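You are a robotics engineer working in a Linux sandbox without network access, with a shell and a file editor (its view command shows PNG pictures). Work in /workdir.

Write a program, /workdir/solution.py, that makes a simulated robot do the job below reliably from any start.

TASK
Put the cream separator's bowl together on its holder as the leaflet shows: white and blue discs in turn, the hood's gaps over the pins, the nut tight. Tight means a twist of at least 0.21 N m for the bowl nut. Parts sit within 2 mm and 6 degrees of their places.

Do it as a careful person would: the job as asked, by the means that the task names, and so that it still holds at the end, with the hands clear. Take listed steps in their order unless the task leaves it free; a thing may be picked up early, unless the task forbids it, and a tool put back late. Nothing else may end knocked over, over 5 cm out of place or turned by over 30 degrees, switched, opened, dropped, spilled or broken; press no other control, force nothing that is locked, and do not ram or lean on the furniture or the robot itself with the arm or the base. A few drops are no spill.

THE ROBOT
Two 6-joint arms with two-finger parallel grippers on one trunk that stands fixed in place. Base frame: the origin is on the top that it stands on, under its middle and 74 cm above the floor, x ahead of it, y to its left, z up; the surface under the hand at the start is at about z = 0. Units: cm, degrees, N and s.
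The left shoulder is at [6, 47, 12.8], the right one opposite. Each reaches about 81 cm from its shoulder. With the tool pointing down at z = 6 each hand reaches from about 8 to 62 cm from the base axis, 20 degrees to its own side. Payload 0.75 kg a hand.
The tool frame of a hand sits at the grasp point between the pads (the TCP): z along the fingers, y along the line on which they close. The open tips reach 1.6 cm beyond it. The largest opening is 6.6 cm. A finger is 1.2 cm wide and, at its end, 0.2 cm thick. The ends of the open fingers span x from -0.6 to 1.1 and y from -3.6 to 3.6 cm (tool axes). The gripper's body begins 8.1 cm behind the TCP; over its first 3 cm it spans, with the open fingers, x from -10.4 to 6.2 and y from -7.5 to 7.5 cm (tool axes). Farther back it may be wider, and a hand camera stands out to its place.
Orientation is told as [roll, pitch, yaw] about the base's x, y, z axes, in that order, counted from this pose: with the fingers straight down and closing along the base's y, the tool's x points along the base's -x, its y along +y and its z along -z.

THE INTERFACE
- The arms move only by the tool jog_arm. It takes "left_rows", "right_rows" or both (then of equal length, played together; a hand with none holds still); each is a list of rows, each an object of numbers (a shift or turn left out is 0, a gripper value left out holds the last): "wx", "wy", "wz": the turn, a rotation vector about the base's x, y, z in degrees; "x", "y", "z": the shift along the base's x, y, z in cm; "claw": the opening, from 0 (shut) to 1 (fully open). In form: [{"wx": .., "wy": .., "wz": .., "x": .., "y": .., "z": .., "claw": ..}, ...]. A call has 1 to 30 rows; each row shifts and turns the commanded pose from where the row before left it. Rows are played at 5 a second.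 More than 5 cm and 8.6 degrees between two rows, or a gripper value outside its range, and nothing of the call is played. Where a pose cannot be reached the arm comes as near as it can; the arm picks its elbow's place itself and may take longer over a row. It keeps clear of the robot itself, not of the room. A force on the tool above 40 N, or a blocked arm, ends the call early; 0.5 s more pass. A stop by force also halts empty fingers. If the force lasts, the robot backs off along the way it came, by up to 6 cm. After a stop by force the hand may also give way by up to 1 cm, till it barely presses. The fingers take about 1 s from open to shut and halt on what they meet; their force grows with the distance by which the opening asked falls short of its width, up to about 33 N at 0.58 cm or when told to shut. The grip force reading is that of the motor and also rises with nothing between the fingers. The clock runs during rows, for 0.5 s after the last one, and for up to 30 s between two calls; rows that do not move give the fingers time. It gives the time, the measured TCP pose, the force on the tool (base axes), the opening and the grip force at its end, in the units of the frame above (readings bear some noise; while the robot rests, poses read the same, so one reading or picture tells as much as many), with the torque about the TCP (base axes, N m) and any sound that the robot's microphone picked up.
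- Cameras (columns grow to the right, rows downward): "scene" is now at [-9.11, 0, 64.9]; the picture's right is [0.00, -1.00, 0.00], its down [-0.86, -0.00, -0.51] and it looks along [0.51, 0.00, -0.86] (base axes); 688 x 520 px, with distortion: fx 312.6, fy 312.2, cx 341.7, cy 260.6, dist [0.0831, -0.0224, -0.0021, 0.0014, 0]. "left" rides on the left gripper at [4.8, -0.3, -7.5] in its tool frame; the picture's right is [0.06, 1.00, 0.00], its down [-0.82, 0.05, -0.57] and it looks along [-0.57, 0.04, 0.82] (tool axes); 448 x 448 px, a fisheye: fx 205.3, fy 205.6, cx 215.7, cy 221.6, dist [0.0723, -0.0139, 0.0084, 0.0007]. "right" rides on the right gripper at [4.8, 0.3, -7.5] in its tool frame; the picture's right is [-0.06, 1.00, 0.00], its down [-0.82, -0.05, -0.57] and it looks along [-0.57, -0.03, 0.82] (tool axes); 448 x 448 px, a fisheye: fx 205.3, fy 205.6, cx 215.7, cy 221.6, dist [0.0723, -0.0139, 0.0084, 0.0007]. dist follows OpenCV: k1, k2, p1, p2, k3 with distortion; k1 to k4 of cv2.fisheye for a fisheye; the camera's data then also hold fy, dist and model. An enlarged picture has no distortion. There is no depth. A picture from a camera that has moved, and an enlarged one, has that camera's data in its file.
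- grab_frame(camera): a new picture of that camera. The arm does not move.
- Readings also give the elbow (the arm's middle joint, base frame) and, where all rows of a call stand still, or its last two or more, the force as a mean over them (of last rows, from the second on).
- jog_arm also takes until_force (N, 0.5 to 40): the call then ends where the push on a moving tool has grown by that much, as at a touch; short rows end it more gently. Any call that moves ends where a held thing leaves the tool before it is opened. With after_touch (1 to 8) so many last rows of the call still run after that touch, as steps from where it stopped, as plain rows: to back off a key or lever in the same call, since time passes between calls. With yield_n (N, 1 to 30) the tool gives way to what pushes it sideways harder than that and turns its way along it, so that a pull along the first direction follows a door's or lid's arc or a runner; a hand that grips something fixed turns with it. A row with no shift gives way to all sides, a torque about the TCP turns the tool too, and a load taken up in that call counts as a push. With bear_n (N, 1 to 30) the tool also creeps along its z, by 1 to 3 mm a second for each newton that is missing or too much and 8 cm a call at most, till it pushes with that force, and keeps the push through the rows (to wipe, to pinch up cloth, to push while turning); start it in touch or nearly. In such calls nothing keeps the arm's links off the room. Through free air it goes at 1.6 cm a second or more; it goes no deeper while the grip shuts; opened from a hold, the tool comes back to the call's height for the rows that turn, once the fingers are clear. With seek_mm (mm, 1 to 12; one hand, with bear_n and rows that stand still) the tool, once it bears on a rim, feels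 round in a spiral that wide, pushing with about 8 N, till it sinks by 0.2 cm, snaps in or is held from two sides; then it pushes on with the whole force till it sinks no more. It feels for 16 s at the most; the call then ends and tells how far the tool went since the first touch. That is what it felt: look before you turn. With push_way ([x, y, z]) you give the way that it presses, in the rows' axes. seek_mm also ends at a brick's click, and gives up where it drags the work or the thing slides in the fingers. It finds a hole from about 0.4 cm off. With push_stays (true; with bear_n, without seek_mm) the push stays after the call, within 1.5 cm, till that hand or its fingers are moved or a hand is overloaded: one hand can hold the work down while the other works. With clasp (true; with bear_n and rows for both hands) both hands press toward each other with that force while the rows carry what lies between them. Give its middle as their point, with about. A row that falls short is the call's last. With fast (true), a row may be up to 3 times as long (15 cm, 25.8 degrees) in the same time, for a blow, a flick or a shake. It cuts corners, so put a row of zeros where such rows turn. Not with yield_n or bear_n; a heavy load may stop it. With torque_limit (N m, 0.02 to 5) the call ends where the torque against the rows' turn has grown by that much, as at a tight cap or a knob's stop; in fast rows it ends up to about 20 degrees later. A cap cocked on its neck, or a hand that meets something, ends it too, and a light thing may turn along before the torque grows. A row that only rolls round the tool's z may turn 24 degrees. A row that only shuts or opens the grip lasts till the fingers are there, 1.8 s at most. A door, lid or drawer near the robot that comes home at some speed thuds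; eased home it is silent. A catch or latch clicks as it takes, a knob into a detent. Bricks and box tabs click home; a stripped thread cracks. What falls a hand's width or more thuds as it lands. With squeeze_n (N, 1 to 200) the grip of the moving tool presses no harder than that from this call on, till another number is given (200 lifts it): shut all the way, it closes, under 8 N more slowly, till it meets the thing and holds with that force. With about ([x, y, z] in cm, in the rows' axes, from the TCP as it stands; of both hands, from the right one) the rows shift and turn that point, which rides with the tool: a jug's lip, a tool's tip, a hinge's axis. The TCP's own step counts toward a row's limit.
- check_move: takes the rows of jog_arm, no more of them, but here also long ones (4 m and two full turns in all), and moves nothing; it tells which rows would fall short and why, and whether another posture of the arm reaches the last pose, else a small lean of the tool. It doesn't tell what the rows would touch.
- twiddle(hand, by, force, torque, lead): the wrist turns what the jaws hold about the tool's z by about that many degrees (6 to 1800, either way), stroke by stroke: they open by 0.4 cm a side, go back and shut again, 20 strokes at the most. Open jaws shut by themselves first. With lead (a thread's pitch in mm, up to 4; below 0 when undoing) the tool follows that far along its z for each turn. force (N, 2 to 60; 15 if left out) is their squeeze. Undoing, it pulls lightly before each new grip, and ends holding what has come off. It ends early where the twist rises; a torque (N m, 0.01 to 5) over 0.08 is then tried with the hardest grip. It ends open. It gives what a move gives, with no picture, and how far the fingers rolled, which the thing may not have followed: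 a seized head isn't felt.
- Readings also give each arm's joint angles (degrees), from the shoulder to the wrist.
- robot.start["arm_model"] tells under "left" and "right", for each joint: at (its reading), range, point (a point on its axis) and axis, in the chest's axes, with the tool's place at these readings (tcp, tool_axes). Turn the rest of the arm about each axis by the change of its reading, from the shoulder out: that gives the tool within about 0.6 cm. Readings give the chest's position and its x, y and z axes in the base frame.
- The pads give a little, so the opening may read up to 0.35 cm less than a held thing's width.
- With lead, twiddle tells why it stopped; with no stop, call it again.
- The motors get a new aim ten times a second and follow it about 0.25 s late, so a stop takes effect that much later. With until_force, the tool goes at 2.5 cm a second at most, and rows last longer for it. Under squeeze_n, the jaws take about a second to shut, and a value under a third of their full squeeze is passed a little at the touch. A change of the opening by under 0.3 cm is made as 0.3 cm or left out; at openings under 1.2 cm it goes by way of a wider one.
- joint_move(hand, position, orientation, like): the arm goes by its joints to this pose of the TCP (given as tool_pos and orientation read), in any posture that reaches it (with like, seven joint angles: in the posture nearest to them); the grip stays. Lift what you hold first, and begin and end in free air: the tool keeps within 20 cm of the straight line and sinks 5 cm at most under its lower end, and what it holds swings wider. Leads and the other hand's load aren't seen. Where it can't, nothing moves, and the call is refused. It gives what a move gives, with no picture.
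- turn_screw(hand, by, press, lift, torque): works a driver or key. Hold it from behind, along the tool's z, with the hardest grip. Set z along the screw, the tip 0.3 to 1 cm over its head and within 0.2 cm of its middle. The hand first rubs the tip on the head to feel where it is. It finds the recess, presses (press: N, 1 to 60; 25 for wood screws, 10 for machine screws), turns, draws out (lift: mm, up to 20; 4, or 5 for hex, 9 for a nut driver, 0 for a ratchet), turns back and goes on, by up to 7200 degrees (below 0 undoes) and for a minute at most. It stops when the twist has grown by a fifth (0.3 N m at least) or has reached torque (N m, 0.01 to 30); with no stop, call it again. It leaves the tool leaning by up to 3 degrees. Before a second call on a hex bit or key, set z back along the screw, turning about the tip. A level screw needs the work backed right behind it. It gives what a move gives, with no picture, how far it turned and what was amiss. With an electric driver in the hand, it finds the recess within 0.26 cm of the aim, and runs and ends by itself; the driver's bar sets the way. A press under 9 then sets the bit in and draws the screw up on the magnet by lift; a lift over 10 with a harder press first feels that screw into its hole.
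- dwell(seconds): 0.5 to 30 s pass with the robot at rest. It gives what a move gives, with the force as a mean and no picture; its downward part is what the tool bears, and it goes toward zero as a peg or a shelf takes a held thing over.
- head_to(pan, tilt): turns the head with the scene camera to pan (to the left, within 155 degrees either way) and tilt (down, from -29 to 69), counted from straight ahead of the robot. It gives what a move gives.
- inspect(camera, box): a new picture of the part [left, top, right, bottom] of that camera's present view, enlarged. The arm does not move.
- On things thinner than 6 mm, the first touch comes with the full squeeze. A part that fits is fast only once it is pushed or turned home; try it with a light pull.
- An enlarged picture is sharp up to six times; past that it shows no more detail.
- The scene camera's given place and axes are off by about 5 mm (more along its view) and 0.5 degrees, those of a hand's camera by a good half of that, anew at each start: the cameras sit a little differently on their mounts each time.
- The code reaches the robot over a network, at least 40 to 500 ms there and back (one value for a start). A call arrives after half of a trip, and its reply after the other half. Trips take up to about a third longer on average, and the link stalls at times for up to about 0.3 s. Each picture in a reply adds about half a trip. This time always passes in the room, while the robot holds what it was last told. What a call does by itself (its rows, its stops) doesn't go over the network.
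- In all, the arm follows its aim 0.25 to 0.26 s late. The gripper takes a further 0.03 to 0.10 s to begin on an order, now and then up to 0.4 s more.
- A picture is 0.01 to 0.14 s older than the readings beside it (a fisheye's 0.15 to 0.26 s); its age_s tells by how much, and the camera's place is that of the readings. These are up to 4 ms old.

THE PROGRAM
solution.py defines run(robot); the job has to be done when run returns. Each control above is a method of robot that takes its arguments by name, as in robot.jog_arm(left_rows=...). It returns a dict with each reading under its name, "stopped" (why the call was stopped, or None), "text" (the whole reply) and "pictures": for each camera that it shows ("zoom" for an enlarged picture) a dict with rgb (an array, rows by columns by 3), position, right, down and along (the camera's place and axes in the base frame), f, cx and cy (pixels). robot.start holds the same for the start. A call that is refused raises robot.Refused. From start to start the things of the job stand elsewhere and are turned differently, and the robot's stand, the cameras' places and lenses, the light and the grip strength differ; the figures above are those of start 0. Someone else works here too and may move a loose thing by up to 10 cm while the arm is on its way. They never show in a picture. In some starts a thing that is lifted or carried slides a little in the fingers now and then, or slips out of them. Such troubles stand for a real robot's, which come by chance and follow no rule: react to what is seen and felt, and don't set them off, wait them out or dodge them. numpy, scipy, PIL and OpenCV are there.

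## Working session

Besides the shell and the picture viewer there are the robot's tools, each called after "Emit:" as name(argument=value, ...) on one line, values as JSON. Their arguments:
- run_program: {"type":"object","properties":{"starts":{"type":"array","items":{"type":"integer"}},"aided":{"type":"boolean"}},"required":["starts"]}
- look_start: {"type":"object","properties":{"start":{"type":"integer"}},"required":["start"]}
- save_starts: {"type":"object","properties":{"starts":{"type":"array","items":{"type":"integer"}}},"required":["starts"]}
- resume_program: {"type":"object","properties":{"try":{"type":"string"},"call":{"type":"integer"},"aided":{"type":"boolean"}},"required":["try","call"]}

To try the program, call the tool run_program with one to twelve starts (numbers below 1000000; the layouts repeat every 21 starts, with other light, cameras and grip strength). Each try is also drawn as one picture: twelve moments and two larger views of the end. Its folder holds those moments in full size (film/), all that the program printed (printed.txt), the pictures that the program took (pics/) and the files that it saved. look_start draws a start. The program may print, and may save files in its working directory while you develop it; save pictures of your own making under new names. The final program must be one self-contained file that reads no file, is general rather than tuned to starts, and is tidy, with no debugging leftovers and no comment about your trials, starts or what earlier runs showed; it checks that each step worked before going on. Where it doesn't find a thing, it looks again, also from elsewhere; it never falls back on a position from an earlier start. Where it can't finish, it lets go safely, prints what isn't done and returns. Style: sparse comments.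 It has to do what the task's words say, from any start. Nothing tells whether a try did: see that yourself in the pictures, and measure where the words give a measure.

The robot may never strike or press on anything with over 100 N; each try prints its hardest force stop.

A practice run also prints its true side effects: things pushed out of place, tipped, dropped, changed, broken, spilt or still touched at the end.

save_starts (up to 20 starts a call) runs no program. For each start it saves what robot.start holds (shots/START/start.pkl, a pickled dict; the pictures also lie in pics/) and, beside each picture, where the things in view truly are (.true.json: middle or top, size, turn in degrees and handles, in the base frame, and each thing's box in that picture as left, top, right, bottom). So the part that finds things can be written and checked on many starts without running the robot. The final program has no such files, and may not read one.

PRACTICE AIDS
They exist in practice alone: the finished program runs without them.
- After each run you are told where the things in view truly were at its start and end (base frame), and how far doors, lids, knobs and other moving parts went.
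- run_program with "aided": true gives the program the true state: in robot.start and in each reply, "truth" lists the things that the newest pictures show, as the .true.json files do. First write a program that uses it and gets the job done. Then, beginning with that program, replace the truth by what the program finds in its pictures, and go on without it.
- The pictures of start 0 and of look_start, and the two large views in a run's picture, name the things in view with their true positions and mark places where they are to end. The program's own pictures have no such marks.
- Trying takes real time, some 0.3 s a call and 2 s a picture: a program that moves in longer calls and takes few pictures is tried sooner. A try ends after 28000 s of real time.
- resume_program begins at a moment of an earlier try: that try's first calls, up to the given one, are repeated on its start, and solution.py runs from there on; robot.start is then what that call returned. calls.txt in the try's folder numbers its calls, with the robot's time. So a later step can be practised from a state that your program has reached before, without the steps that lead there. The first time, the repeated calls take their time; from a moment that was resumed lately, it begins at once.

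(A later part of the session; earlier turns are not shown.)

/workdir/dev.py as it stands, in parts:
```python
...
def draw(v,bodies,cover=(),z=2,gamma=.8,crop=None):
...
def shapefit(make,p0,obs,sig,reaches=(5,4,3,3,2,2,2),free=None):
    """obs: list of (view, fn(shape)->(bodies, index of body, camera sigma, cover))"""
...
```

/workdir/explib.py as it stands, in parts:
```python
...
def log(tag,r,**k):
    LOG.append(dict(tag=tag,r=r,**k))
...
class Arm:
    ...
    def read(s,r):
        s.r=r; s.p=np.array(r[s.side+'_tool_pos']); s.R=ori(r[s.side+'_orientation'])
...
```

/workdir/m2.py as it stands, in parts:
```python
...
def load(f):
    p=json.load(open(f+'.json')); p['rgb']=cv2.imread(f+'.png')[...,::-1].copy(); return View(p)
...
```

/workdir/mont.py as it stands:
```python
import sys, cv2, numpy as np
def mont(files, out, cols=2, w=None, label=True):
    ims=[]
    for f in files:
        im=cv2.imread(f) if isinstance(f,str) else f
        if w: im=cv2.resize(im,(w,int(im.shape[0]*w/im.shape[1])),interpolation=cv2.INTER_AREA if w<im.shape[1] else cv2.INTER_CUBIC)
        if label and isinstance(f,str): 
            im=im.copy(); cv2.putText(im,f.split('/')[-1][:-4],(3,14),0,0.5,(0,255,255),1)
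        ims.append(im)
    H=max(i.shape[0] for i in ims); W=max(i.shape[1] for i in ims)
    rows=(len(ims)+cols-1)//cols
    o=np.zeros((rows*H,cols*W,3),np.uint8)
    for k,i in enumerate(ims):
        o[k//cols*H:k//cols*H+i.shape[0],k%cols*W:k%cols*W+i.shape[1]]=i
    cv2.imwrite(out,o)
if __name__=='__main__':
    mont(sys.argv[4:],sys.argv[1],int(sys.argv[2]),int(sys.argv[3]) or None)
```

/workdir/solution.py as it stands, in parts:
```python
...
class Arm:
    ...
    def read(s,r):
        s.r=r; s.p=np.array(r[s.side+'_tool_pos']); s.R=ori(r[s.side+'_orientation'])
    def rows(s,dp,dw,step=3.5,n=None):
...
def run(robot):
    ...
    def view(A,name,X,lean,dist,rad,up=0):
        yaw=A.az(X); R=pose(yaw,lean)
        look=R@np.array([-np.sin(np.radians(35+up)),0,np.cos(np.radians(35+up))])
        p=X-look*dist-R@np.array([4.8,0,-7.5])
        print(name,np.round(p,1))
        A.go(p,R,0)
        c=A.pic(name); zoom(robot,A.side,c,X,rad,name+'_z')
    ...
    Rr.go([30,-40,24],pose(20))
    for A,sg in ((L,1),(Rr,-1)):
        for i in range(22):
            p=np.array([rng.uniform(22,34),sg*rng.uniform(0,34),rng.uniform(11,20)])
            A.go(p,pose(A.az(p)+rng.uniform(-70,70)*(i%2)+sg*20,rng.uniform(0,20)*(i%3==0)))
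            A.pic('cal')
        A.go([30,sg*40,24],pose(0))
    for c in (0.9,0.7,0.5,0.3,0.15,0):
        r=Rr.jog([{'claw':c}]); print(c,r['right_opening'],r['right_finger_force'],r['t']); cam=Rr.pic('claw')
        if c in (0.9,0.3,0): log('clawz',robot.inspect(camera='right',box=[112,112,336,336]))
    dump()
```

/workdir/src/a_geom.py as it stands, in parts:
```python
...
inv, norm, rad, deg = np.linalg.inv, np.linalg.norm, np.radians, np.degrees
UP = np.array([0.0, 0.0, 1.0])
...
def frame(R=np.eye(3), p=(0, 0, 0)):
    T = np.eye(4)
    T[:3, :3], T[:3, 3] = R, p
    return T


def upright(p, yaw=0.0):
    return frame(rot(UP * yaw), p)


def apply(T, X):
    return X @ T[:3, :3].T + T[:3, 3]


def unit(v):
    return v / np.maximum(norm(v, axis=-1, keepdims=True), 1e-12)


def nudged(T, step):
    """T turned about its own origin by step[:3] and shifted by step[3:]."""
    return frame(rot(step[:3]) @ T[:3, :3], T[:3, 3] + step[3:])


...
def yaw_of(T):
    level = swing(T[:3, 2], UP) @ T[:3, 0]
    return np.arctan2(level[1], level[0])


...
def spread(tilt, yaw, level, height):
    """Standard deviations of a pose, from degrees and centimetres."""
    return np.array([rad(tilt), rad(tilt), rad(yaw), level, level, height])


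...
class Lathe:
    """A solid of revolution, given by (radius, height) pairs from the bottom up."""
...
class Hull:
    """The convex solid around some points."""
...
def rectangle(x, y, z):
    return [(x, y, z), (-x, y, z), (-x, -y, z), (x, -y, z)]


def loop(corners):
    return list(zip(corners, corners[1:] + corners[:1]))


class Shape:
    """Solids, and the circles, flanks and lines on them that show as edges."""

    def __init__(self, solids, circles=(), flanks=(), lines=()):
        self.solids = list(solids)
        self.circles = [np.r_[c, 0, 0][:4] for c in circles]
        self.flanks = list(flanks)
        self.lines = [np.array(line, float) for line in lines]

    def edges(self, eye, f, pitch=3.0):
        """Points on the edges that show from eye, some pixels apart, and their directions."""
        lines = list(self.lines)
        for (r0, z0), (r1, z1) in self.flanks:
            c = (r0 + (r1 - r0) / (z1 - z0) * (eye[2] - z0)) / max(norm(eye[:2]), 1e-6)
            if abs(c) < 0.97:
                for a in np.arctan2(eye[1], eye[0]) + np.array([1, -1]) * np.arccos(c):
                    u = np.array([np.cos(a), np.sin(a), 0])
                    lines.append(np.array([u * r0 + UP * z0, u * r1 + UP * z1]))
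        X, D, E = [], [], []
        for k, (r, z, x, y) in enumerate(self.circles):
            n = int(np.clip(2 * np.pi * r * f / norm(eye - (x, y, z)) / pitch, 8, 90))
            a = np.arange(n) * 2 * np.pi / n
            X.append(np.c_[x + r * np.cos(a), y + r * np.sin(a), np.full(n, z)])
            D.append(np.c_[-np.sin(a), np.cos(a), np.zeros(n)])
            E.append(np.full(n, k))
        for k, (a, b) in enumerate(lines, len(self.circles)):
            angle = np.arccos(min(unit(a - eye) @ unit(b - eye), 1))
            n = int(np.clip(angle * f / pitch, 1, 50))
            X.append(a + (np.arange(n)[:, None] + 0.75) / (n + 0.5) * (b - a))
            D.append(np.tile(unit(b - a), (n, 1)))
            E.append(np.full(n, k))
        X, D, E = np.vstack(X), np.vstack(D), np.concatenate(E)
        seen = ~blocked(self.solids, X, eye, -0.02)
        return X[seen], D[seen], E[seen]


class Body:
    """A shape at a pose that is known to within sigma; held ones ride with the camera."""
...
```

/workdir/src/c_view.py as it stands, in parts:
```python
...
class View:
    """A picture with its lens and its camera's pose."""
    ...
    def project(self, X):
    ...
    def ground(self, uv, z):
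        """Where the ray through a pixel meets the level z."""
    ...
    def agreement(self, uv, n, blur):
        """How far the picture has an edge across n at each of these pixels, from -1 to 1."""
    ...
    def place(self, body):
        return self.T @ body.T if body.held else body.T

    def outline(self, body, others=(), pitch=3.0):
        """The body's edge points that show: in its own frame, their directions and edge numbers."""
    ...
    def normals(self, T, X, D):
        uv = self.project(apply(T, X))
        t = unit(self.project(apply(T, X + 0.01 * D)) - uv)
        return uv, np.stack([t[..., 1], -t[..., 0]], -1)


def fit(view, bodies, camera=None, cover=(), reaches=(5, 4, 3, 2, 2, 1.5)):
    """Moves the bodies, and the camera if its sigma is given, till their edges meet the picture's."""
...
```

View /workdir/pics/a.png

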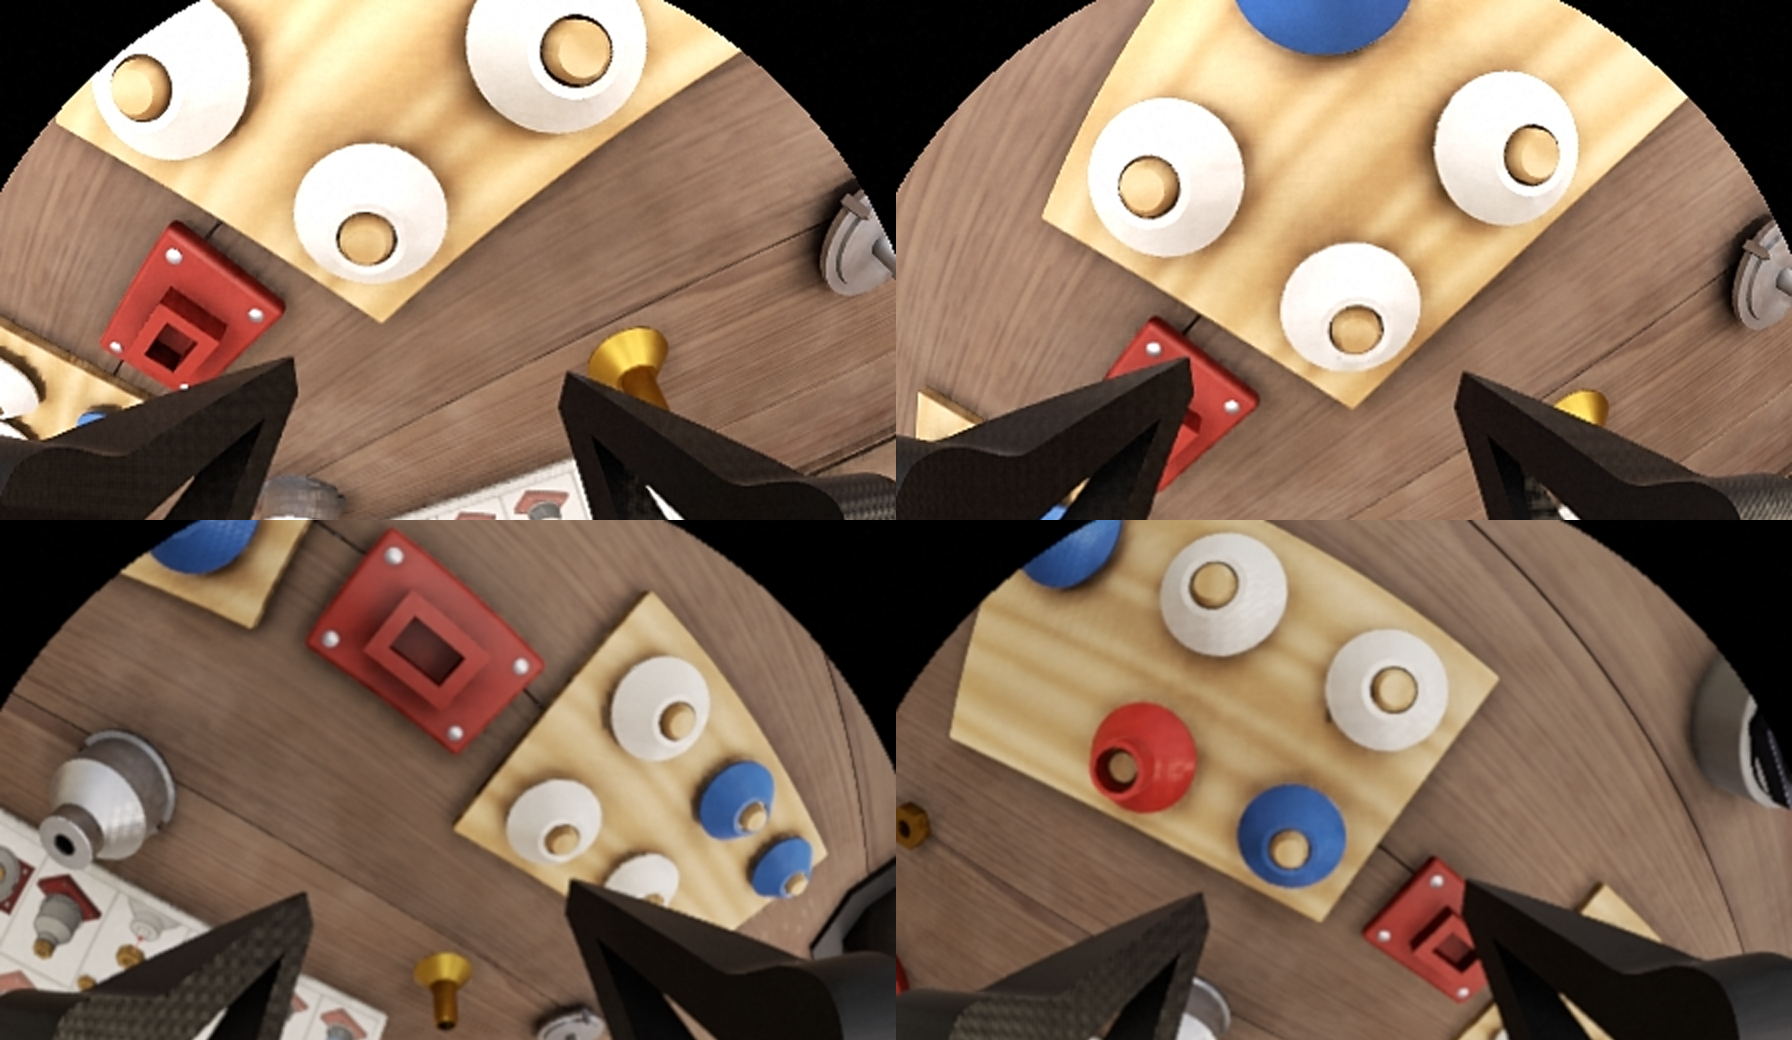

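```bash
cd /workdir; cat > m3.py <<'E'
from dev import *
LOG=pickle.load(open('runs/006_start4/log.pkl','rb'))
D,AM=pickle.load(open('runs/006_start4/kin.pkl','rb'))
cal=[l for l in LOG if l['tag']=='cal']
tr=LOG[0]['r']['truth']
def lathe(profile,circles,flanks): return Shape([Lathe(profile)],circles,[(profile[i],profile[i+1]) for i in flanks])
DISC=lathe([(3,0),(3,.25),(1.45,2)],[(3,.12),(1.1,2)],[1]); DISC.solids.append(Lathe([(1,0),(1,2.2),(.8,2.5)]))
RED=lathe([(3,0),(3,.25),(1.4,2),(1.4,3.4)],[(3,.12),(1.4,3.4),(1.1,3.4)],[1,2])
def fingers(o):
    S=[]
    for s in(1,-1):
        P=np.array([(.85,-.1,1.7),(-.35,-.1,1.7),(.85,.3,1.7),(-2.8,.55,-5.3),(1.7,.5,-3.6),(1.9,3.0,-3.6),(-2.8,3,-5.3)])
        Q=np.array([(x,y,z) for x in(-2.6,2.35) for y in(.55,3.5) for z in(-3.6,-8)])
        S+=[Hull((A+[0,o/2,0])*[1,s,1]) for A in (P,Q)]
    return Shape(S)
def board(p):
    return Shape([Hull(rectangle(p[0],p[1],0)+rectangle(p[0],p[1],p[2]))],lines=loop(rectangle(p[0],p[1],p[2])))
def holder(p):
    hx,hy,hz,bx,by,bz,sx,sy,rx,ry,rr,rz=p
    return Shape([Hull(rectangle(hx,hy,0)+rectangle(hx,hy,hz)),Hull(rectangle(bx,by,hz)+rectangle(bx,by,bz))],[(rr,rz,x,y) for x,y,_ in rectangle(rx,ry,0)],
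        lines=loop(rectangle(hx,hy,hz))+loop(rectangle(bx,by,bz))+loop(rectangle(sx,sy,bz)))
ph=[5.05,3.5,1.0,2.45,1.85,2.35,1.55,.95,4.1,2.5,.38,1.25]; pb=[13.8,9,.9]
obs=[];keep=[]
pos={'h':upright([22.6,-5.0,0],rad(-90)),'bl':upright([23.1,15.7,0],rad(-82)),'br':upright([23.25,-27.4,0],rad(-84))}
pos['h']=None
for sd,q,Tt,Tr,n,med,rd in D:
    if med>.3: continue
    l=[l for l in cal if l['rd']['t']==rd['t']][0]; v=View(l['r']['pictures'][sd]); M=inv(Tt)@v.T; v.T=Tr@M
    keep.append((v,M,sd))
v=View(LOG[0]['r']['pictures']['scene']); print(v.ground(np.array([337,315.]),1.2))
best=[]
for x in np.arange(20.5,25,.15):
  for y in np.arange(-8,-3,.15):
    sc=0
    if not best: pre=[(v,*v.outline(Body(holder(ph),upright([22.5,-5.5,0],rad(-90)),0),[Body(fingers(6.6),inv(M),0,held=True)])[:2]) for v,M,_ in keep[::3]]
    for v,X,Dd in pre:
        if len(X): sc+=v.agreement(*v.normals(upright([x,y,0],rad(-90)),X,Dd),1).sum()
    best.append((sc,x,y))
print(max(best)); pos['h']=upright([*max(best)[1:],0],rad(-90))
for v,M,sd in keep:
    B=[Body(holder(ph),pos['h'].copy(),spread(0,1,.05,0)),Body(board(pb),pos['bl'].copy(),spread(0,.3,.05,0)),Body(board(pb),pos['br'].copy(),spread(0,.3,.05,0))]
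    B+=[Body(RED if 'red' in t['name'] else DISC,upright([*t['centre'][:2],2]),spread(0,0,.05,0)) for t in tr if 'disc' in t['name']]
    obs.append([v,B,[1,2],spread(1,1,.5,.5),[Body(fingers(6.6),inv(M),0,held=True)]])
p,s=shapefit(board,pb,obs,[.2,.2,.4],(4,3,2,2,2),free=[0,1,2,3,4][2:]); print(np.round(p,3),s)
for o in obs: o[2]=[0]
p,s=shapefit(holder,ph,obs,[.3]*12,(3,3,2,2,2,1.5,1.5),free=[2,3,4]); print(np.round(p,3),s)
for k in range(3): print(np.median([np.r_[o[1][k].p,deg(yaw_of(o[1][k].T))] for o in obs if o[1][k].seen>30],0))
mont([draw(o[0],o[1],o[4])[:560] for o in [obs[i] for i in (0,12,21,25)]],'pics/a.png',2)
E
time python3 m3.py
```

```text
[26.09 -5.32  1.2 ]
(np.float64(240.24892940635715), np.float64(24.84999999999996), np.float64(-4.999999999999993))
[13.78  8.97  0.97] [0.02 0.02 0.04]
[5.1  3.44 1.04 2.48 1.82 2.63 1.55 0.9  4.27 2.4  0.53 1.4 ] [0.03 0.02 0.14 0.02 0.02 0.13 0.11 0.02 0.04 0.03 0.02 0.14]
[ 24.8   -4.99   0.   -89.96]
[ 23.05  15.73  -0.   -81.94]
[ 23.28 -27.39   0.   -84.41]
real	0m20.733s
user	0m39.031s
sys	0m0.315s
```

View /workdir/pics/a.png

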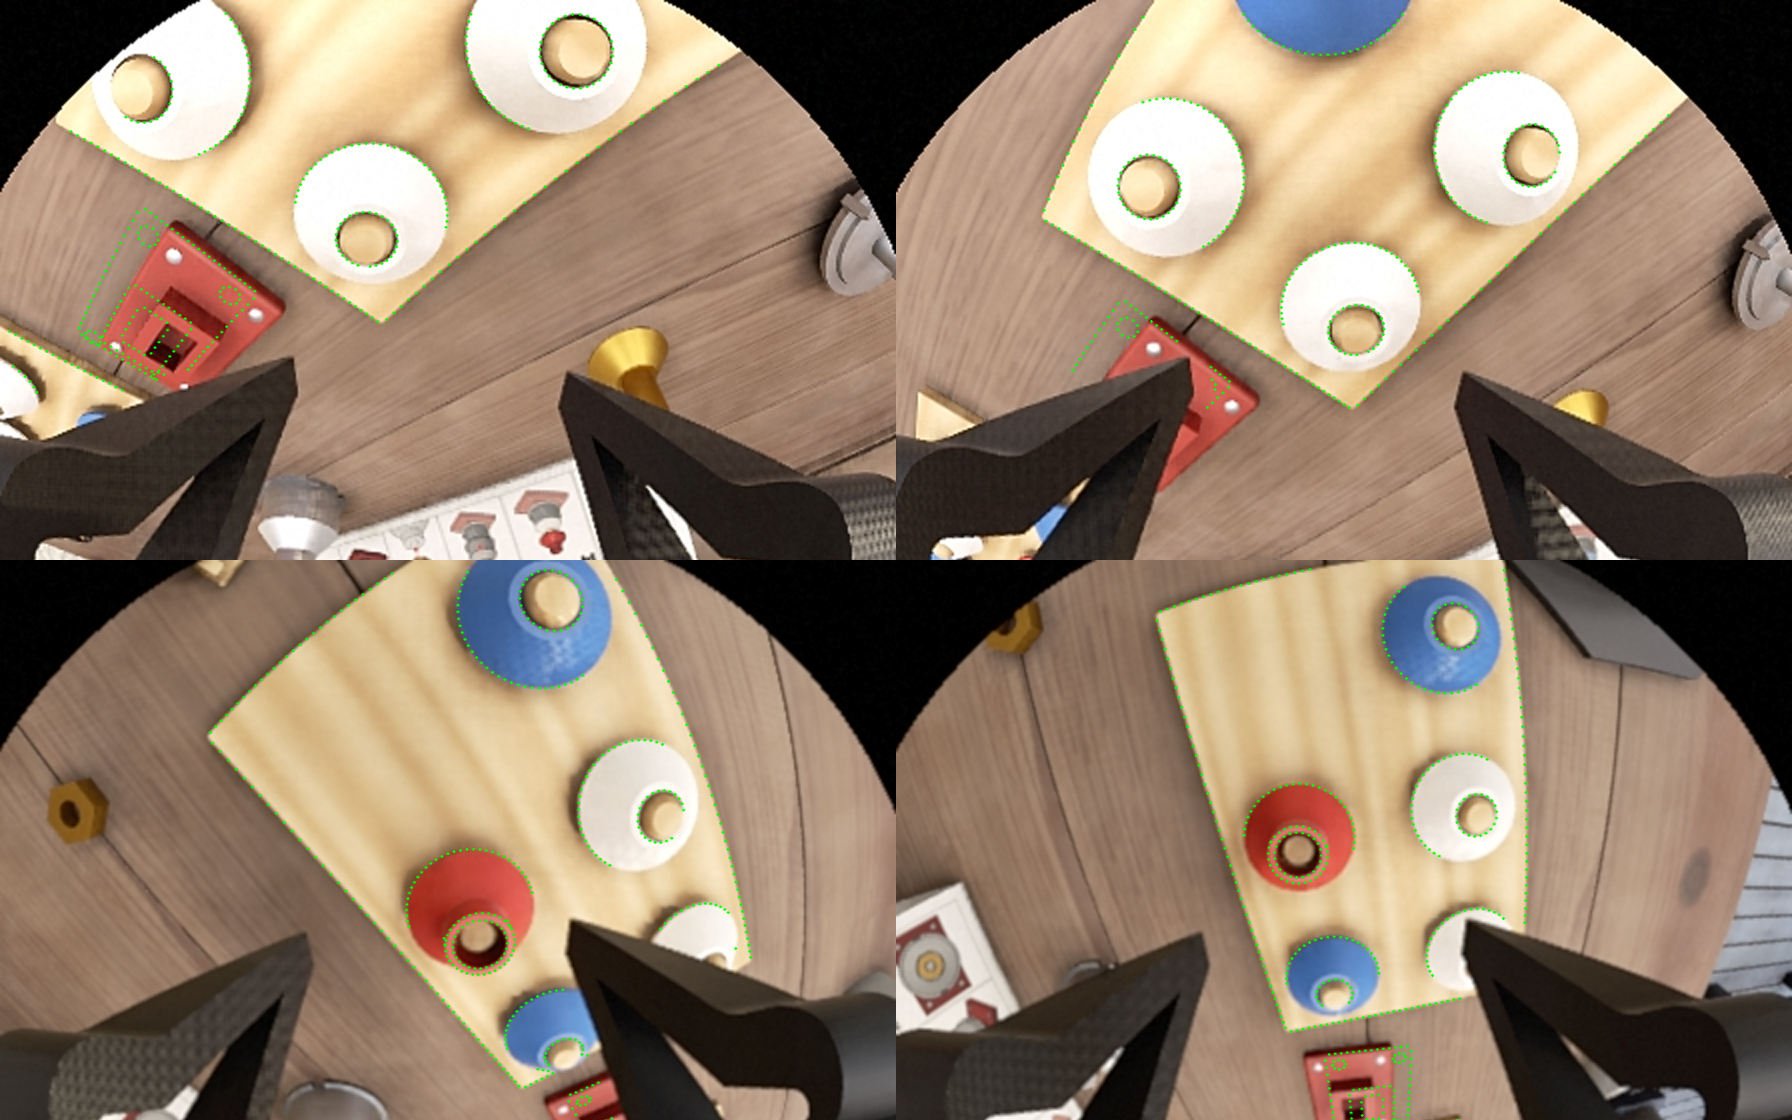

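```bash
cd /workdir; python3 - <<'E'
s=open('src/a_geom.py').read()
s=s.replace('''    """Solids, and the circles, flanks and lines on them that show as edges."""
''','''    """Solids, and the circles, flanks and lines on them that show as edges.

    A circle is (radius, height, wall, x, y); wall is the height of a thin band
    below it, negative where the band faces inward.
    """
''')
s=s.replace("np.r_[c, 0, 0][:4]","np.r_[c, 0, 0, 0][:5]")
a=s.index("        for k, (r, z, x, y) in enumerate(self.circles):"); b=s.index("        for k, (a, b) in enumerate(lines")
s=s[:a]+'''        for k, (r, z, wall, x, y) in enumerate(self.circles):
            n = int(np.clip(2 * np.pi * r * f / norm(eye - (x, y, z)) / pitch, 8, 90))
            a = np.arange(n) * 2 * np.pi / n
            out = np.c_[np.cos(a), np.sin(a), np.zeros(n)]
            top = r * out + (x, y, z)
            band = wall * f * (out * (eye - top)).sum(1) / ((eye - top) ** 2).sum(1)
            wide = band > 2.5
            top[(band > 0) & ~wide, 2] -= abs(wall) / 2
            X += [top, top[wide] - UP * abs(wall)]
            D.append(np.cross(UP, np.r_[out, out[wide]]))
            E.append(np.full(n + wide.sum(), k))
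'''+s[b:]
open('src/a_geom.py','w').write(s)
s=open('m3.py').read()
s=s.replace("[(3,.12)","[(3,.25,.25)").replace("(rr,rz,x,y)","(rr,rz,0,x,y)").replace("np.arange(20.5,25,.15)","np.arange(25,28,.15)").replace("upright([22.5,-5.5,0]","upright([26.5,-5,0]").replace("(0,12,21,25)","(0,2,20,19)")
open('m3.py','w').write(s)
E
export OMP_NUM_THREADS=1; time python3 m3.py
```

```text
[26.09 -5.32  1.2 ]
(np.float64(821.9008614901787), np.float64(26.499999999999986), np.float64(-4.999999999999993))
[13.79  8.97  0.97] [0.03 0.02 0.04]
[5.12 3.53 1.03 2.43 1.82 2.53 1.52 0.93 4.11 2.51 0.36 1.2 ] [0.03 0.02 0.11 0.02 0.01 0.1  0.01 0.01 0.02 0.02 0.01 0.11]
[ 26.49  -4.97   0.   -89.96]
[ 23.04  15.74  -0.   -81.94]
[ 23.29 -27.4    0.   -84.36]
real	0m20.567s
user	0m20.214s
sys	0m0.324s
```

View /workdir/pics/a.png

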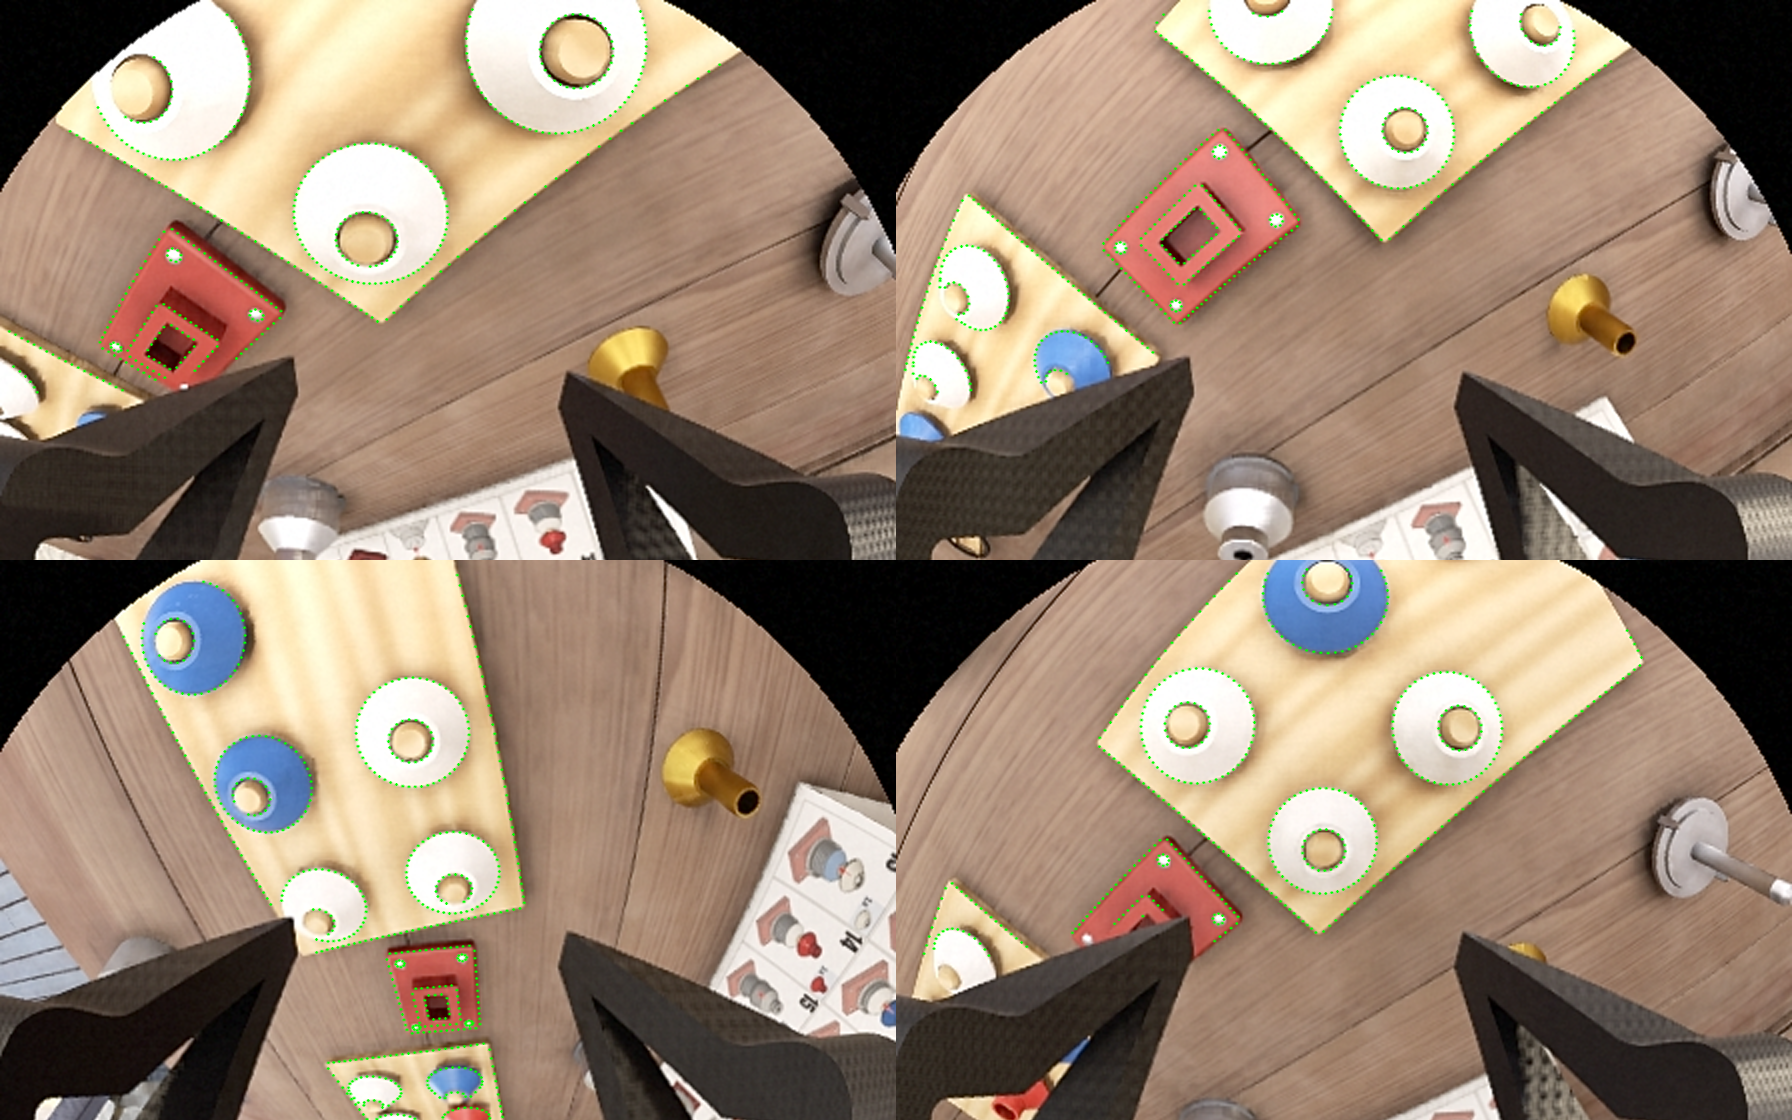

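```bash
cd /workdir; cat > src/b_parts.py <<'E'


# The parts, each with its origin in the middle of its foot (cm).

def turned(profile, circles, flanks, solids=(), lines=()):
    sides = [(profile[k], profile[k + 1]) for k in flanks]
    return Shape([Lathe(profile), *solids], circles, sides, lines)


def both_ends(points):
    return [np.array(points, float) * (s, s, 1) for s in (1, -1)]


PIN = [(r, y, z) for r in (3.6, 4.1) for y, z in ((0.25, 1.2), (0.25, 3.0), (0, 3.45), (-0.25, 3.0), (-0.25, 1.2))]
PIN_LINES = [line for a, b in ((0, 1), (1, 2), (2, 3), (3, 4), (5, 6), (6, 7), (7, 8), (8, 9), (2, 7), (1, 6), (3, 8))
             for line in both_ends([PIN[a], PIN[b]])]
GAP_LINES = [line for y in (0.45, -0.45) for line in both_ends([(3.55, y, 0.5), (3.98, y, 0.5)])]
HEXAGON = [(1.732 * np.cos(a), 1.732 * np.sin(a)) for a in rad(np.arange(30, 390, 60))]

BASE = turned([(3.8, 1.2), (3.8, 1.7), (3.05, 1.7), (2.95, 2), (0.7, 2), (0.7, 10.1), (0.4, 10.6)],
              [(3.8, 1.7, 0.5), (2.98, 2, 0.3), (0.7, 2), (0.4, 10.6)], [4],
              [Hull(p) for p in both_ends(PIN)], PIN_LINES)
RING = Shape([], [(3.55, 0.4, 0.4), (3.15, 0.4, -0.4)])
CONE = turned([(2.75, 0), (2.75, 0.07), (1.35, 1.7), (1.05, 1.7), (1.05, 5.2), (0.92, 5.7)],
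              [(2.75, 0.07, 0.07), (1.35, 1.7), (0.75, 5.7)], [1, 3])
DISC = turned([(3, 0), (3, 0.25), (1.45, 2)], [(3, 0.25, 0.25), (1.1, 2)], [1])
TOP_DISC = turned([(3, 0), (3, 0.25), (1.4, 2), (1.4, 3.4)], [(3, 0.25, 0.25), (1.4, 3.4), (1.1, 3.4)], [1, 2])
HOOD = turned([(4, 0), (4, 0.5), (3.54, 0.5), (3.54, 3.74), (1.82, 5.74), (1.82, 7.2)],
              [(4, 0.5), (3.54, 0.5), (3.54, 3.74), (1.82, 5.74), (1.8, 7.2), (0.73, 7.2)], [2, 3, 4],
              lines=GAP_LINES)
NUT = Shape([Hull([(x, y, z) for x, y in HEXAGON for z in (0, 1.3)])], [(0.72, 1.3)],
            lines=[line for z in (0, 1.3) for line in loop([(x, y, z) for x, y in HEXAGON])])
HOLDER = Shape([Hull(rectangle(5.12, 3.52, 0) + rectangle(5.12, 3.52, 1.03)),
                Hull(rectangle(2.43, 1.82, 1) + rectangle(2.43, 1.82, 2.5))],
               [(0.36, 1.22, 0, x, y) for x, y, _ in rectangle(4.12, 2.52, 0)],
               lines=loop(rectangle(5.12, 3.52, 1.03)) + loop(rectangle(2.43, 1.82, 2.5))
               + loop(rectangle(1.52, 0.92, 2.5)))
BOARD = Shape([Hull(rectangle(13.79, 8.98, 0) + rectangle(13.79, 8.98, 0.97))],
              lines=loop(rectangle(13.79, 8.98, 0.97)))


def fingers(opening):
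    """The two fingers in the tool's frame."""
    wedge = [(1.0, -0.1, 1.65), (-0.3, -0.1, 1.65), (1.0, 0.3, 1.65), (-2.7, 0.5, -5.3),
             (1.9, 0.5, -3.6), (2.05, 2.9, -3.6), (-2.7, 3, -5.3)]
    knuckle = [(x, y, z) for x in (-2.5, 2.5) for y in (0.55, 3.5) for z in (-3.6, -8)]
    tip = [[(0.75, 0, 1.6), (-0.22, 0, 1.6)], [(-0.22, 0, 1.6), (-2.32, 0.57, -4.07)],
           [(0.75, 0.2, 1.6), (1.49, 1.75, -2.07)]]

    def pair(points):
        return [(np.array(points) + (0, opening / 2, 0)) * (1, s, 1) for s in (1, -1)]
    return (Shape([Hull(p) for p in pair(wedge) + pair(knuckle)]),
            Shape([], lines=[line for ends in tip for line in pair(ends)]))
E
cat >> src/c_view.py <<'E'


def grid(*axes):
    return np.stack(np.meshgrid(*axes, indexing="ij"), -1).reshape(-1, len(axes))


def span(half, step):
    return np.arange(-round(half / step), round(half / step) + 1) * step


def scan(view, W, D, pivot, steps, blur):
    """The agreement of edge points with the picture after each of these steps about the pivot."""
    n = view.normals(np.eye(4), W, D)[1]
    scores = []
    for part in np.array_split(steps, len(steps) * len(W) // 200000 + 1):
        R = Rotation.from_rotvec(part[:, :3]).as_matrix().transpose(0, 2, 1)
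        P = (W - pivot) @ R + pivot + part[:, None, 3:]
        uv = view.project(P)
        if abs(steps[:, :3]).max() > 0.2:
            t = unit(view.project(P + 0.01 * D @ R) - uv)
            n = np.stack([t[..., 1], -t[..., 0]], -1)
        scores.append(view.agreement(uv, n, blur).mean(1))
    return np.concatenate(scores)


def edge_points(view, bodies, others, most=250):
    marks = [(view.place(b), *view.outline(b, others)[:2]) for b in bodies]
    W, D = np.vstack([apply(T, X) for T, X, _ in marks]), np.vstack([D @ T[:3, :3].T for T, _, D in marks])
    keep = np.linspace(0, len(W) - 1, min(most, len(W))).astype(int)
    return W[keep], D[keep]


def shift_camera(view, bodies, others, steps, blur=1.0):
    W, D = edge_points(view, bodies, others)
    if len(W) > 10:
        step = steps[scan(view, W, D, view.T[:3, 3], steps, blur).argmax()]
        R = rot(-step[:3])
        view.T = frame(R @ view.T[:3, :3], view.T[:3, 3] - R @ step[3:])


def shift_body(view, body, others, steps, blur=1.0):
    W, D = edge_points(view, [body], others, 150)
    if len(W) > 10:
        T = view.place(body)
        T = nudged(T, steps[scan(view, W, D, T[:3, 3], steps, blur).argmax()])
        body.T = inv(view.T) @ T if body.held else T


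def shifts(level, step, height=0.0, rise=0.4):
    return grid([0], [0], [0], span(level, step), span(level, step), span(height, rise))
E
cat > exp2.py <<'E'
import pickle
LOG=[]
R0=np.diag([-1.,1,-1])
def ori(o): return Rotation.from_euler('xyz',o,degrees=True).as_matrix()@R0
def pose(yaw,lean=0,roll=0): return Rotation.from_euler('xyz',[roll,-lean,yaw],degrees=True).as_matrix()@R0
np.set_printoptions(precision=2,suppress=True,linewidth=170)
def log(tag,r,**k): LOG.append(dict(tag=tag,r=r,**k))
def dump(): pickle.dump(LOG,open('log.pkl','wb'))
def tru(r,name,near=None):
    c=[t for t in r['truth'] if t['name']==name]
    if not c: return None
    if near is not None: c.sort(key=lambda t:norm(np.array(t['centre'])-near))
    return c[0]
def brief(t): return t and (t['centre'],t['yaw'],t['tilt'])
class XArm:
    def __init__(s,robot,side,marks):
        s.robot,s.side,s.marks=robot,side,marks; s.read(robot.start); s.sh=np.array([6,47. if side=='left' else -47.,12.8]); s.C=s.T.copy()
        s.err=np.zeros(6); s.first=True
        v=View(robot.start['pictures'][side]); s.given=inv(s.T)@v.T; s.mount=s.given.copy()
    def calib(s):
        v=View(s.robot.start['pictures'][s.side]); v.T=s.mount.copy()
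        b=Body(fingers(6.6)[1],np.eye(4),np.zeros(6))
        shift_camera(v,[b],[],shifts(.6,.06,.6,.15),.7); fit(v,[b],spread(.2,.2,.25,.25),reaches=(3,2,2,1.5)); s.mount=v.T; print('mount',s.mount[:3,3],b.support)
    def read(s,r):
        s.r=r; s.T=frame(ori(r[s.side+'_orientation']),r[s.side+'_tool_pos']); s.open=r[s.side+'_opening']
    @property
    def true(s): return nudged(s.T,s.err)
    def rows(s,d,step=3.5,n=None):
        n=n or int(max(1,np.ceil(norm(d[3:])/step),np.ceil(deg(norm(d[:3]))/8)))
        return [dict(zip(('wx','wy','wz','x','y','z'),map(float,np.r_[deg(d[:3]),d[3:]]/n)))]*n
    def jog(s,rows,**k):
        for i in range(0,len(rows),30):
            r=s.robot.jog_arm(**{s.side+'_rows':rows[i:i+30]},**k); s.read(r)
            for w in rows[i:i+30]: s.C=nudged(s.C,np.r_[rad([w.get(a,0) for a in ('wx','wy','wz')]),[w.get(a,0) for a in 'xyz']])
            log('jog',r,side=s.side,C=s.C.copy(),rows=rows[i:i+30],k=k)
            if r['stopped']: print('STOP',r['stopped']); break
        return r
    def go(s,T,it=0,step=3.5,**k):
        for i in range(it+1): r=s.jog(s.rows(gap(T,s.true),step),**k)
        return r
    def az(s,p): return deg(np.arctan2(p[1]-s.sh[1],p[0]-s.sh[0]))
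    def cover(s): return [Body(fingers(s.open)[0],inv(s.mount),np.zeros(6),held=True)]
    def look(s,tag='look',extra=(),scanit=False):
        r=s.robot.grab_frame(camera=s.side); v=View(r['pictures'][s.side]); s.last=r
        s.raw=v.T@inv(s.given); v.T=s.true@s.mount; B=[Body(b.shape,b.T.copy(),b.sigma) for b in s.marks]; cov=s.cover()
        if s.first: shift_camera(v,B,B+cov+list(extra),grid(*[span(rad(6),rad(.6))]*2,span(rad(4),rad(2)),[0],[0],[0]),1.5); fit(v,B,spread(3,3,2,2),cov+list(extra),(8,6,5,4)); s.first=False
        shift_camera(v,B,B+cov+list(extra),shifts(1.2,.12,.8))
        if scanit:
            for e in extra: shift_body(v,e,B+cov,shifts(.8,.08,.4,.2))
        d=fit(v,B+list(extra),spread(1.5,1.5,1,1),cov)
        s.err=gap(v.T@inv(s.mount),s.T); s.v=v
        log(tag,r,side=s.side,rd=s.r,cam=v.T.copy(),mount=s.mount.copy(),doubt=d,sup=[(b.seen,b.support) for b in B],extra=[(e.name,e.T.copy(),e.held,e.support) for e in extra])
        return v
    def zoom(s,X,radius,tag):
        v=s.v; u=v.project(np.array(X,float)); h=v.f[0]*radius/norm(X-v.T[:3,3])
        b=[int(max(0,u[0]-h)),int(max(0,u[1]-h)),int(min(448,u[0]+h)),int(min(448,u[1]+h))]
        log(tag,s.robot.inspect(camera=s.side,box=b),cam=v.T.copy(),side=s.side)
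def landmarks(tr,holder):
    M=[Body(HOLDER,upright([*holder,0],rad(-90)),spread(0,0,0,0))]
    ds=[t for t in tr if 'disc' in t['name']]
    for sg in (1,-1):
        d=np.array([t['centre'][:2] for t in ds if (t['centre'][1]-holder[1])*sg>0]); yaw=rad([t['yaw'] for t in ds if (t['centre'][1]-holder[1])*sg>0][0])
        c=d.mean(0)-(rot(UP*yaw)@[sg*9.2/5,-4.6/5,0])[:2]
        M.append(Body(BOARD,upright([*c,0],yaw),spread(0,.5,.06,0)))
    for t in ds: M.append(Body(TOP_DISC if 'red' in t['name'] else DISC,upright([*t['centre'][:2],2]),spread(0,0,.06,0),t['name']))
    return M
E
cat > x3.py <<'E'
def run(robot):
    log('start',robot.start); tr=robot.start['truth']
    M=landmarks(tr,(26.5,-5)); L,R=XArm(robot,'left',M),XArm(robot,'right',M)
    try:
        rng=np.random.default_rng(1)
        for A in (L,R): A.calib()
        L.go(frame(pose(-30),[30,30,24])); R.go(frame(pose(30),[30,-30,24]))
        for A,sg in ((L,1),(R,-1)):
            A.go(frame(pose(A.az([30,sg*12])),[30,sg*12-2,18])); A.look(); print(A.err)
            T0=frame(pose(A.az([26.5,-5]),15),[26.5,-5,14]); A.go(T0); A.look()
            c=np.zeros(6)
            for i in range(36):
                amp=[.3,.6,1.2][i%3]
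                d=np.r_[rad(rng.normal(size=3))*amp*.8*(i%2),rng.normal(size=3)*amp*.6]-c*.3; c+=d
                A.jog(A.rows(d)); A.look('hyst')
            print(A.err)
            A.go(frame(pose(-sg*30),[30,sg*35,24]))
    finally: dump()
E
cat src/[a-c]_*.py exp2.py x3.py > solution.py
```

```text
(no output)
```

Emit:
run_program(starts=[0,4], aided=true)

```text
start 0: the program ran to its end; ended at 135 s after 156 calls; force stops 0; side effects: none; picture: runs/007_start0/film.png
truly, at the start (base frame, cm): bowl base middle [3.8, 29.4, 5.3], turned 47.0 degrees; sealing ring middle [27.7, -47.7, 1.5], turned -79.0 degrees; distributor cone middle [42.8, 36.9, 2.9], turned -19.0 degrees; white disc middle [26.8, 7.3, 3.0], turned -101.0 degrees; blue disc middle [21.0, -36.2, 3.0], turned -94.0 degrees; white disc middle [35.8, 5.5, 3.0], turned -101.0 degrees; blue disc middle [28.5, 16.3, 3.0], turned -101.0 degrees; white disc middle [21.6, -27.0, 3.0], turned -94.0 degrees; blue disc middle [31.4, -18.4, 3.0], turned -94.0 degrees; white disc middle [22.3, -17.8, 3.0], turned -94.0 degrees; blue disc middle [30.2, 25.3, 3.0], turned -101.0 degrees; white disc middle [37.5, 14.6, 3.0], turned -101.0 degrees; red top disc middle [30.8, -27.6, 3.7], turned -94.0 degrees; bowl hood middle [51.7, -38.2, 3.6], turned 53.0 degrees; bowl nut middle [39.0, -49.3, 0.7], turned 87.0 degrees; drying board middle [33.0, 15.4, 2.3], turned -101.0 degrees
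truly, at the end (base frame, cm): bowl base middle [3.8, 29.4, 5.3], turned 47.0 degrees; sealing ring middle [27.7, -47.7, 1.5], turned -79.0 degrees; distributor cone middle [42.8, 36.9, 2.9], turned -19.0 degrees; white disc middle [26.8, 7.3, 3.0], turned -101.0 degrees; blue disc middle [21.0, -36.2, 3.0], turned -94.0 degrees; white disc middle [35.8, 5.5, 3.0], turned -101.0 degrees; blue disc middle [28.5, 16.3, 3.0], turned -101.0 degrees; white disc middle [21.6, -27.0, 3.0], turned -94.0 degrees; blue disc middle [31.4, -18.4, 3.0], turned -94.0 degrees; white disc middle [22.3, -17.8, 3.0], turned -94.0 degrees; blue disc middle [30.2, 25.3, 3.0], turned -101.0 degrees; white disc middle [37.5, 14.6, 3.0], turned -101.0 degrees; red top disc middle [30.8, -27.6, 3.7], turned -94.0 degrees; bowl hood middle [51.7, -38.2, 3.6], turned 53.0 degrees; bowl nut middle [39.0, -49.3, 0.7], turned 87.0 degrees; bowl rest middle [26.5, 38.0, 1.0], turned -90.0 degrees
mount [ 4.23 -0.11 -7.47] 0.95
mount [ 4.77  0.17 -7.4 ] 1.0
[-0.03 -0.02  0.01 -0.23 -0.73  0.36]
[-0.03 -0.02  0.01 -0.52 -0.73  0.36]
[-0.02 -0.08  0.01  0.12  0.55 -0.1 ]
[-0.   -0.08  0.02 -0.16  0.57 -0.3 ]

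start 4: the program ran to its end; ended at 95 s after 156 calls; force stops 0; side effects: none; picture: runs/007_start4/film.png
truly, at the start (base frame, cm): bowl base middle [43.4, 29.9, 5.3], turned -148.0 degrees; sealing ring middle [28.4, -49.9, 1.5], turned -72.0 degrees; distributor cone middle [45.8, 13.2, 2.9], turned -52.0 degrees; white disc middle [19.8, 6.0, 3.0], turned -82.0 degrees; blue disc middle [19.6, -37.0, 3.0], turned -84.0 degrees; white disc middle [28.9, 7.3, 3.0], turned -82.0 degrees; blue disc middle [18.5, 15.1, 3.0], turned -82.0 degrees; white disc middle [18.7, -27.9, 3.0], turned -84.0 degrees; blue disc middle [27.0, -17.8, 3.0], turned -84.0 degrees; white disc middle [17.8, -18.7, 3.0], turned -84.0 degrees; blue disc middle [17.2, 24.2, 3.0], turned -82.0 degrees; white disc middle [27.6, 16.4, 3.0], turned -82.0 degrees; red top disc middle [27.8, -27.0, 3.7], turned -84.0 degrees; bowl hood middle [44.4, -16.7, 3.6], turned -111.0 degrees; bowl nut middle [41.9, -42.7, 0.7], turned -1.0 degrees; drying board middle [23.1, 15.7, 2.3], turned -82.0 degrees
truly, at the end (base frame, cm): bowl base middle [43.4, 29.9, 5.3], turned -148.0 degrees; sealing ring middle [28.4, -49.9, 1.5], turned -72.0 degrees; distributor cone middle [45.8, 13.2, 2.9], turned -52.0 degrees; white disc middle [19.8, 6.0, 3.0], turned -82.0 degrees; blue disc middle [19.6, -37.0, 3.0], turned -84.0 degrees; white disc middle [28.9, 7.3, 3.0], turned -82.0 degrees; blue disc middle [18.5, 15.1, 3.0], turned -82.0 degrees; white disc middle [18.7, -27.9, 3.0], turned -84.0 degrees; blue disc middle [27.0, -17.8, 3.0], turned -84.0 degrees; white disc middle [17.8, -18.7, 3.0], turned -84.0 degrees; blue disc middle [17.2, 24.2, 3.0], turned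 -82.0 degrees; white disc middle [27.6, 16.4, 3.0], turned -82.0 degrees; red top disc middle [27.8, -27.0, 3.7], turned -84.0 degrees; bowl hood middle [44.4, -16.7, 3.6], turned -111.0 degrees; bowl nut middle [41.9, -42.7, 0.7], turned -1.0 degrees; bowl rest middle [26.5, 38.0, 1.0], turned -90.0 degrees
mount [ 4.62 -0.25 -7.29] 0.9714285714285714
mount [ 4.82  0.13 -7.57] 0.9481481481481482
[ 0.02 -0.05 -0.    0.17  0.07 -0.03]
[ 0.01 -0.05 -0.01 -0.07 -0.31  0.07]
[ 0.01  0.02 -0.   -0.31 -0.98  0.74]
[ 0.01  0.02  0.01  0.02 -0.61  0.21]
```

```bash
ls /workdir/runs
```

```text
002_start1
003_start0
004_start0
005_start0
006_start4
007_start0
007_start4
```

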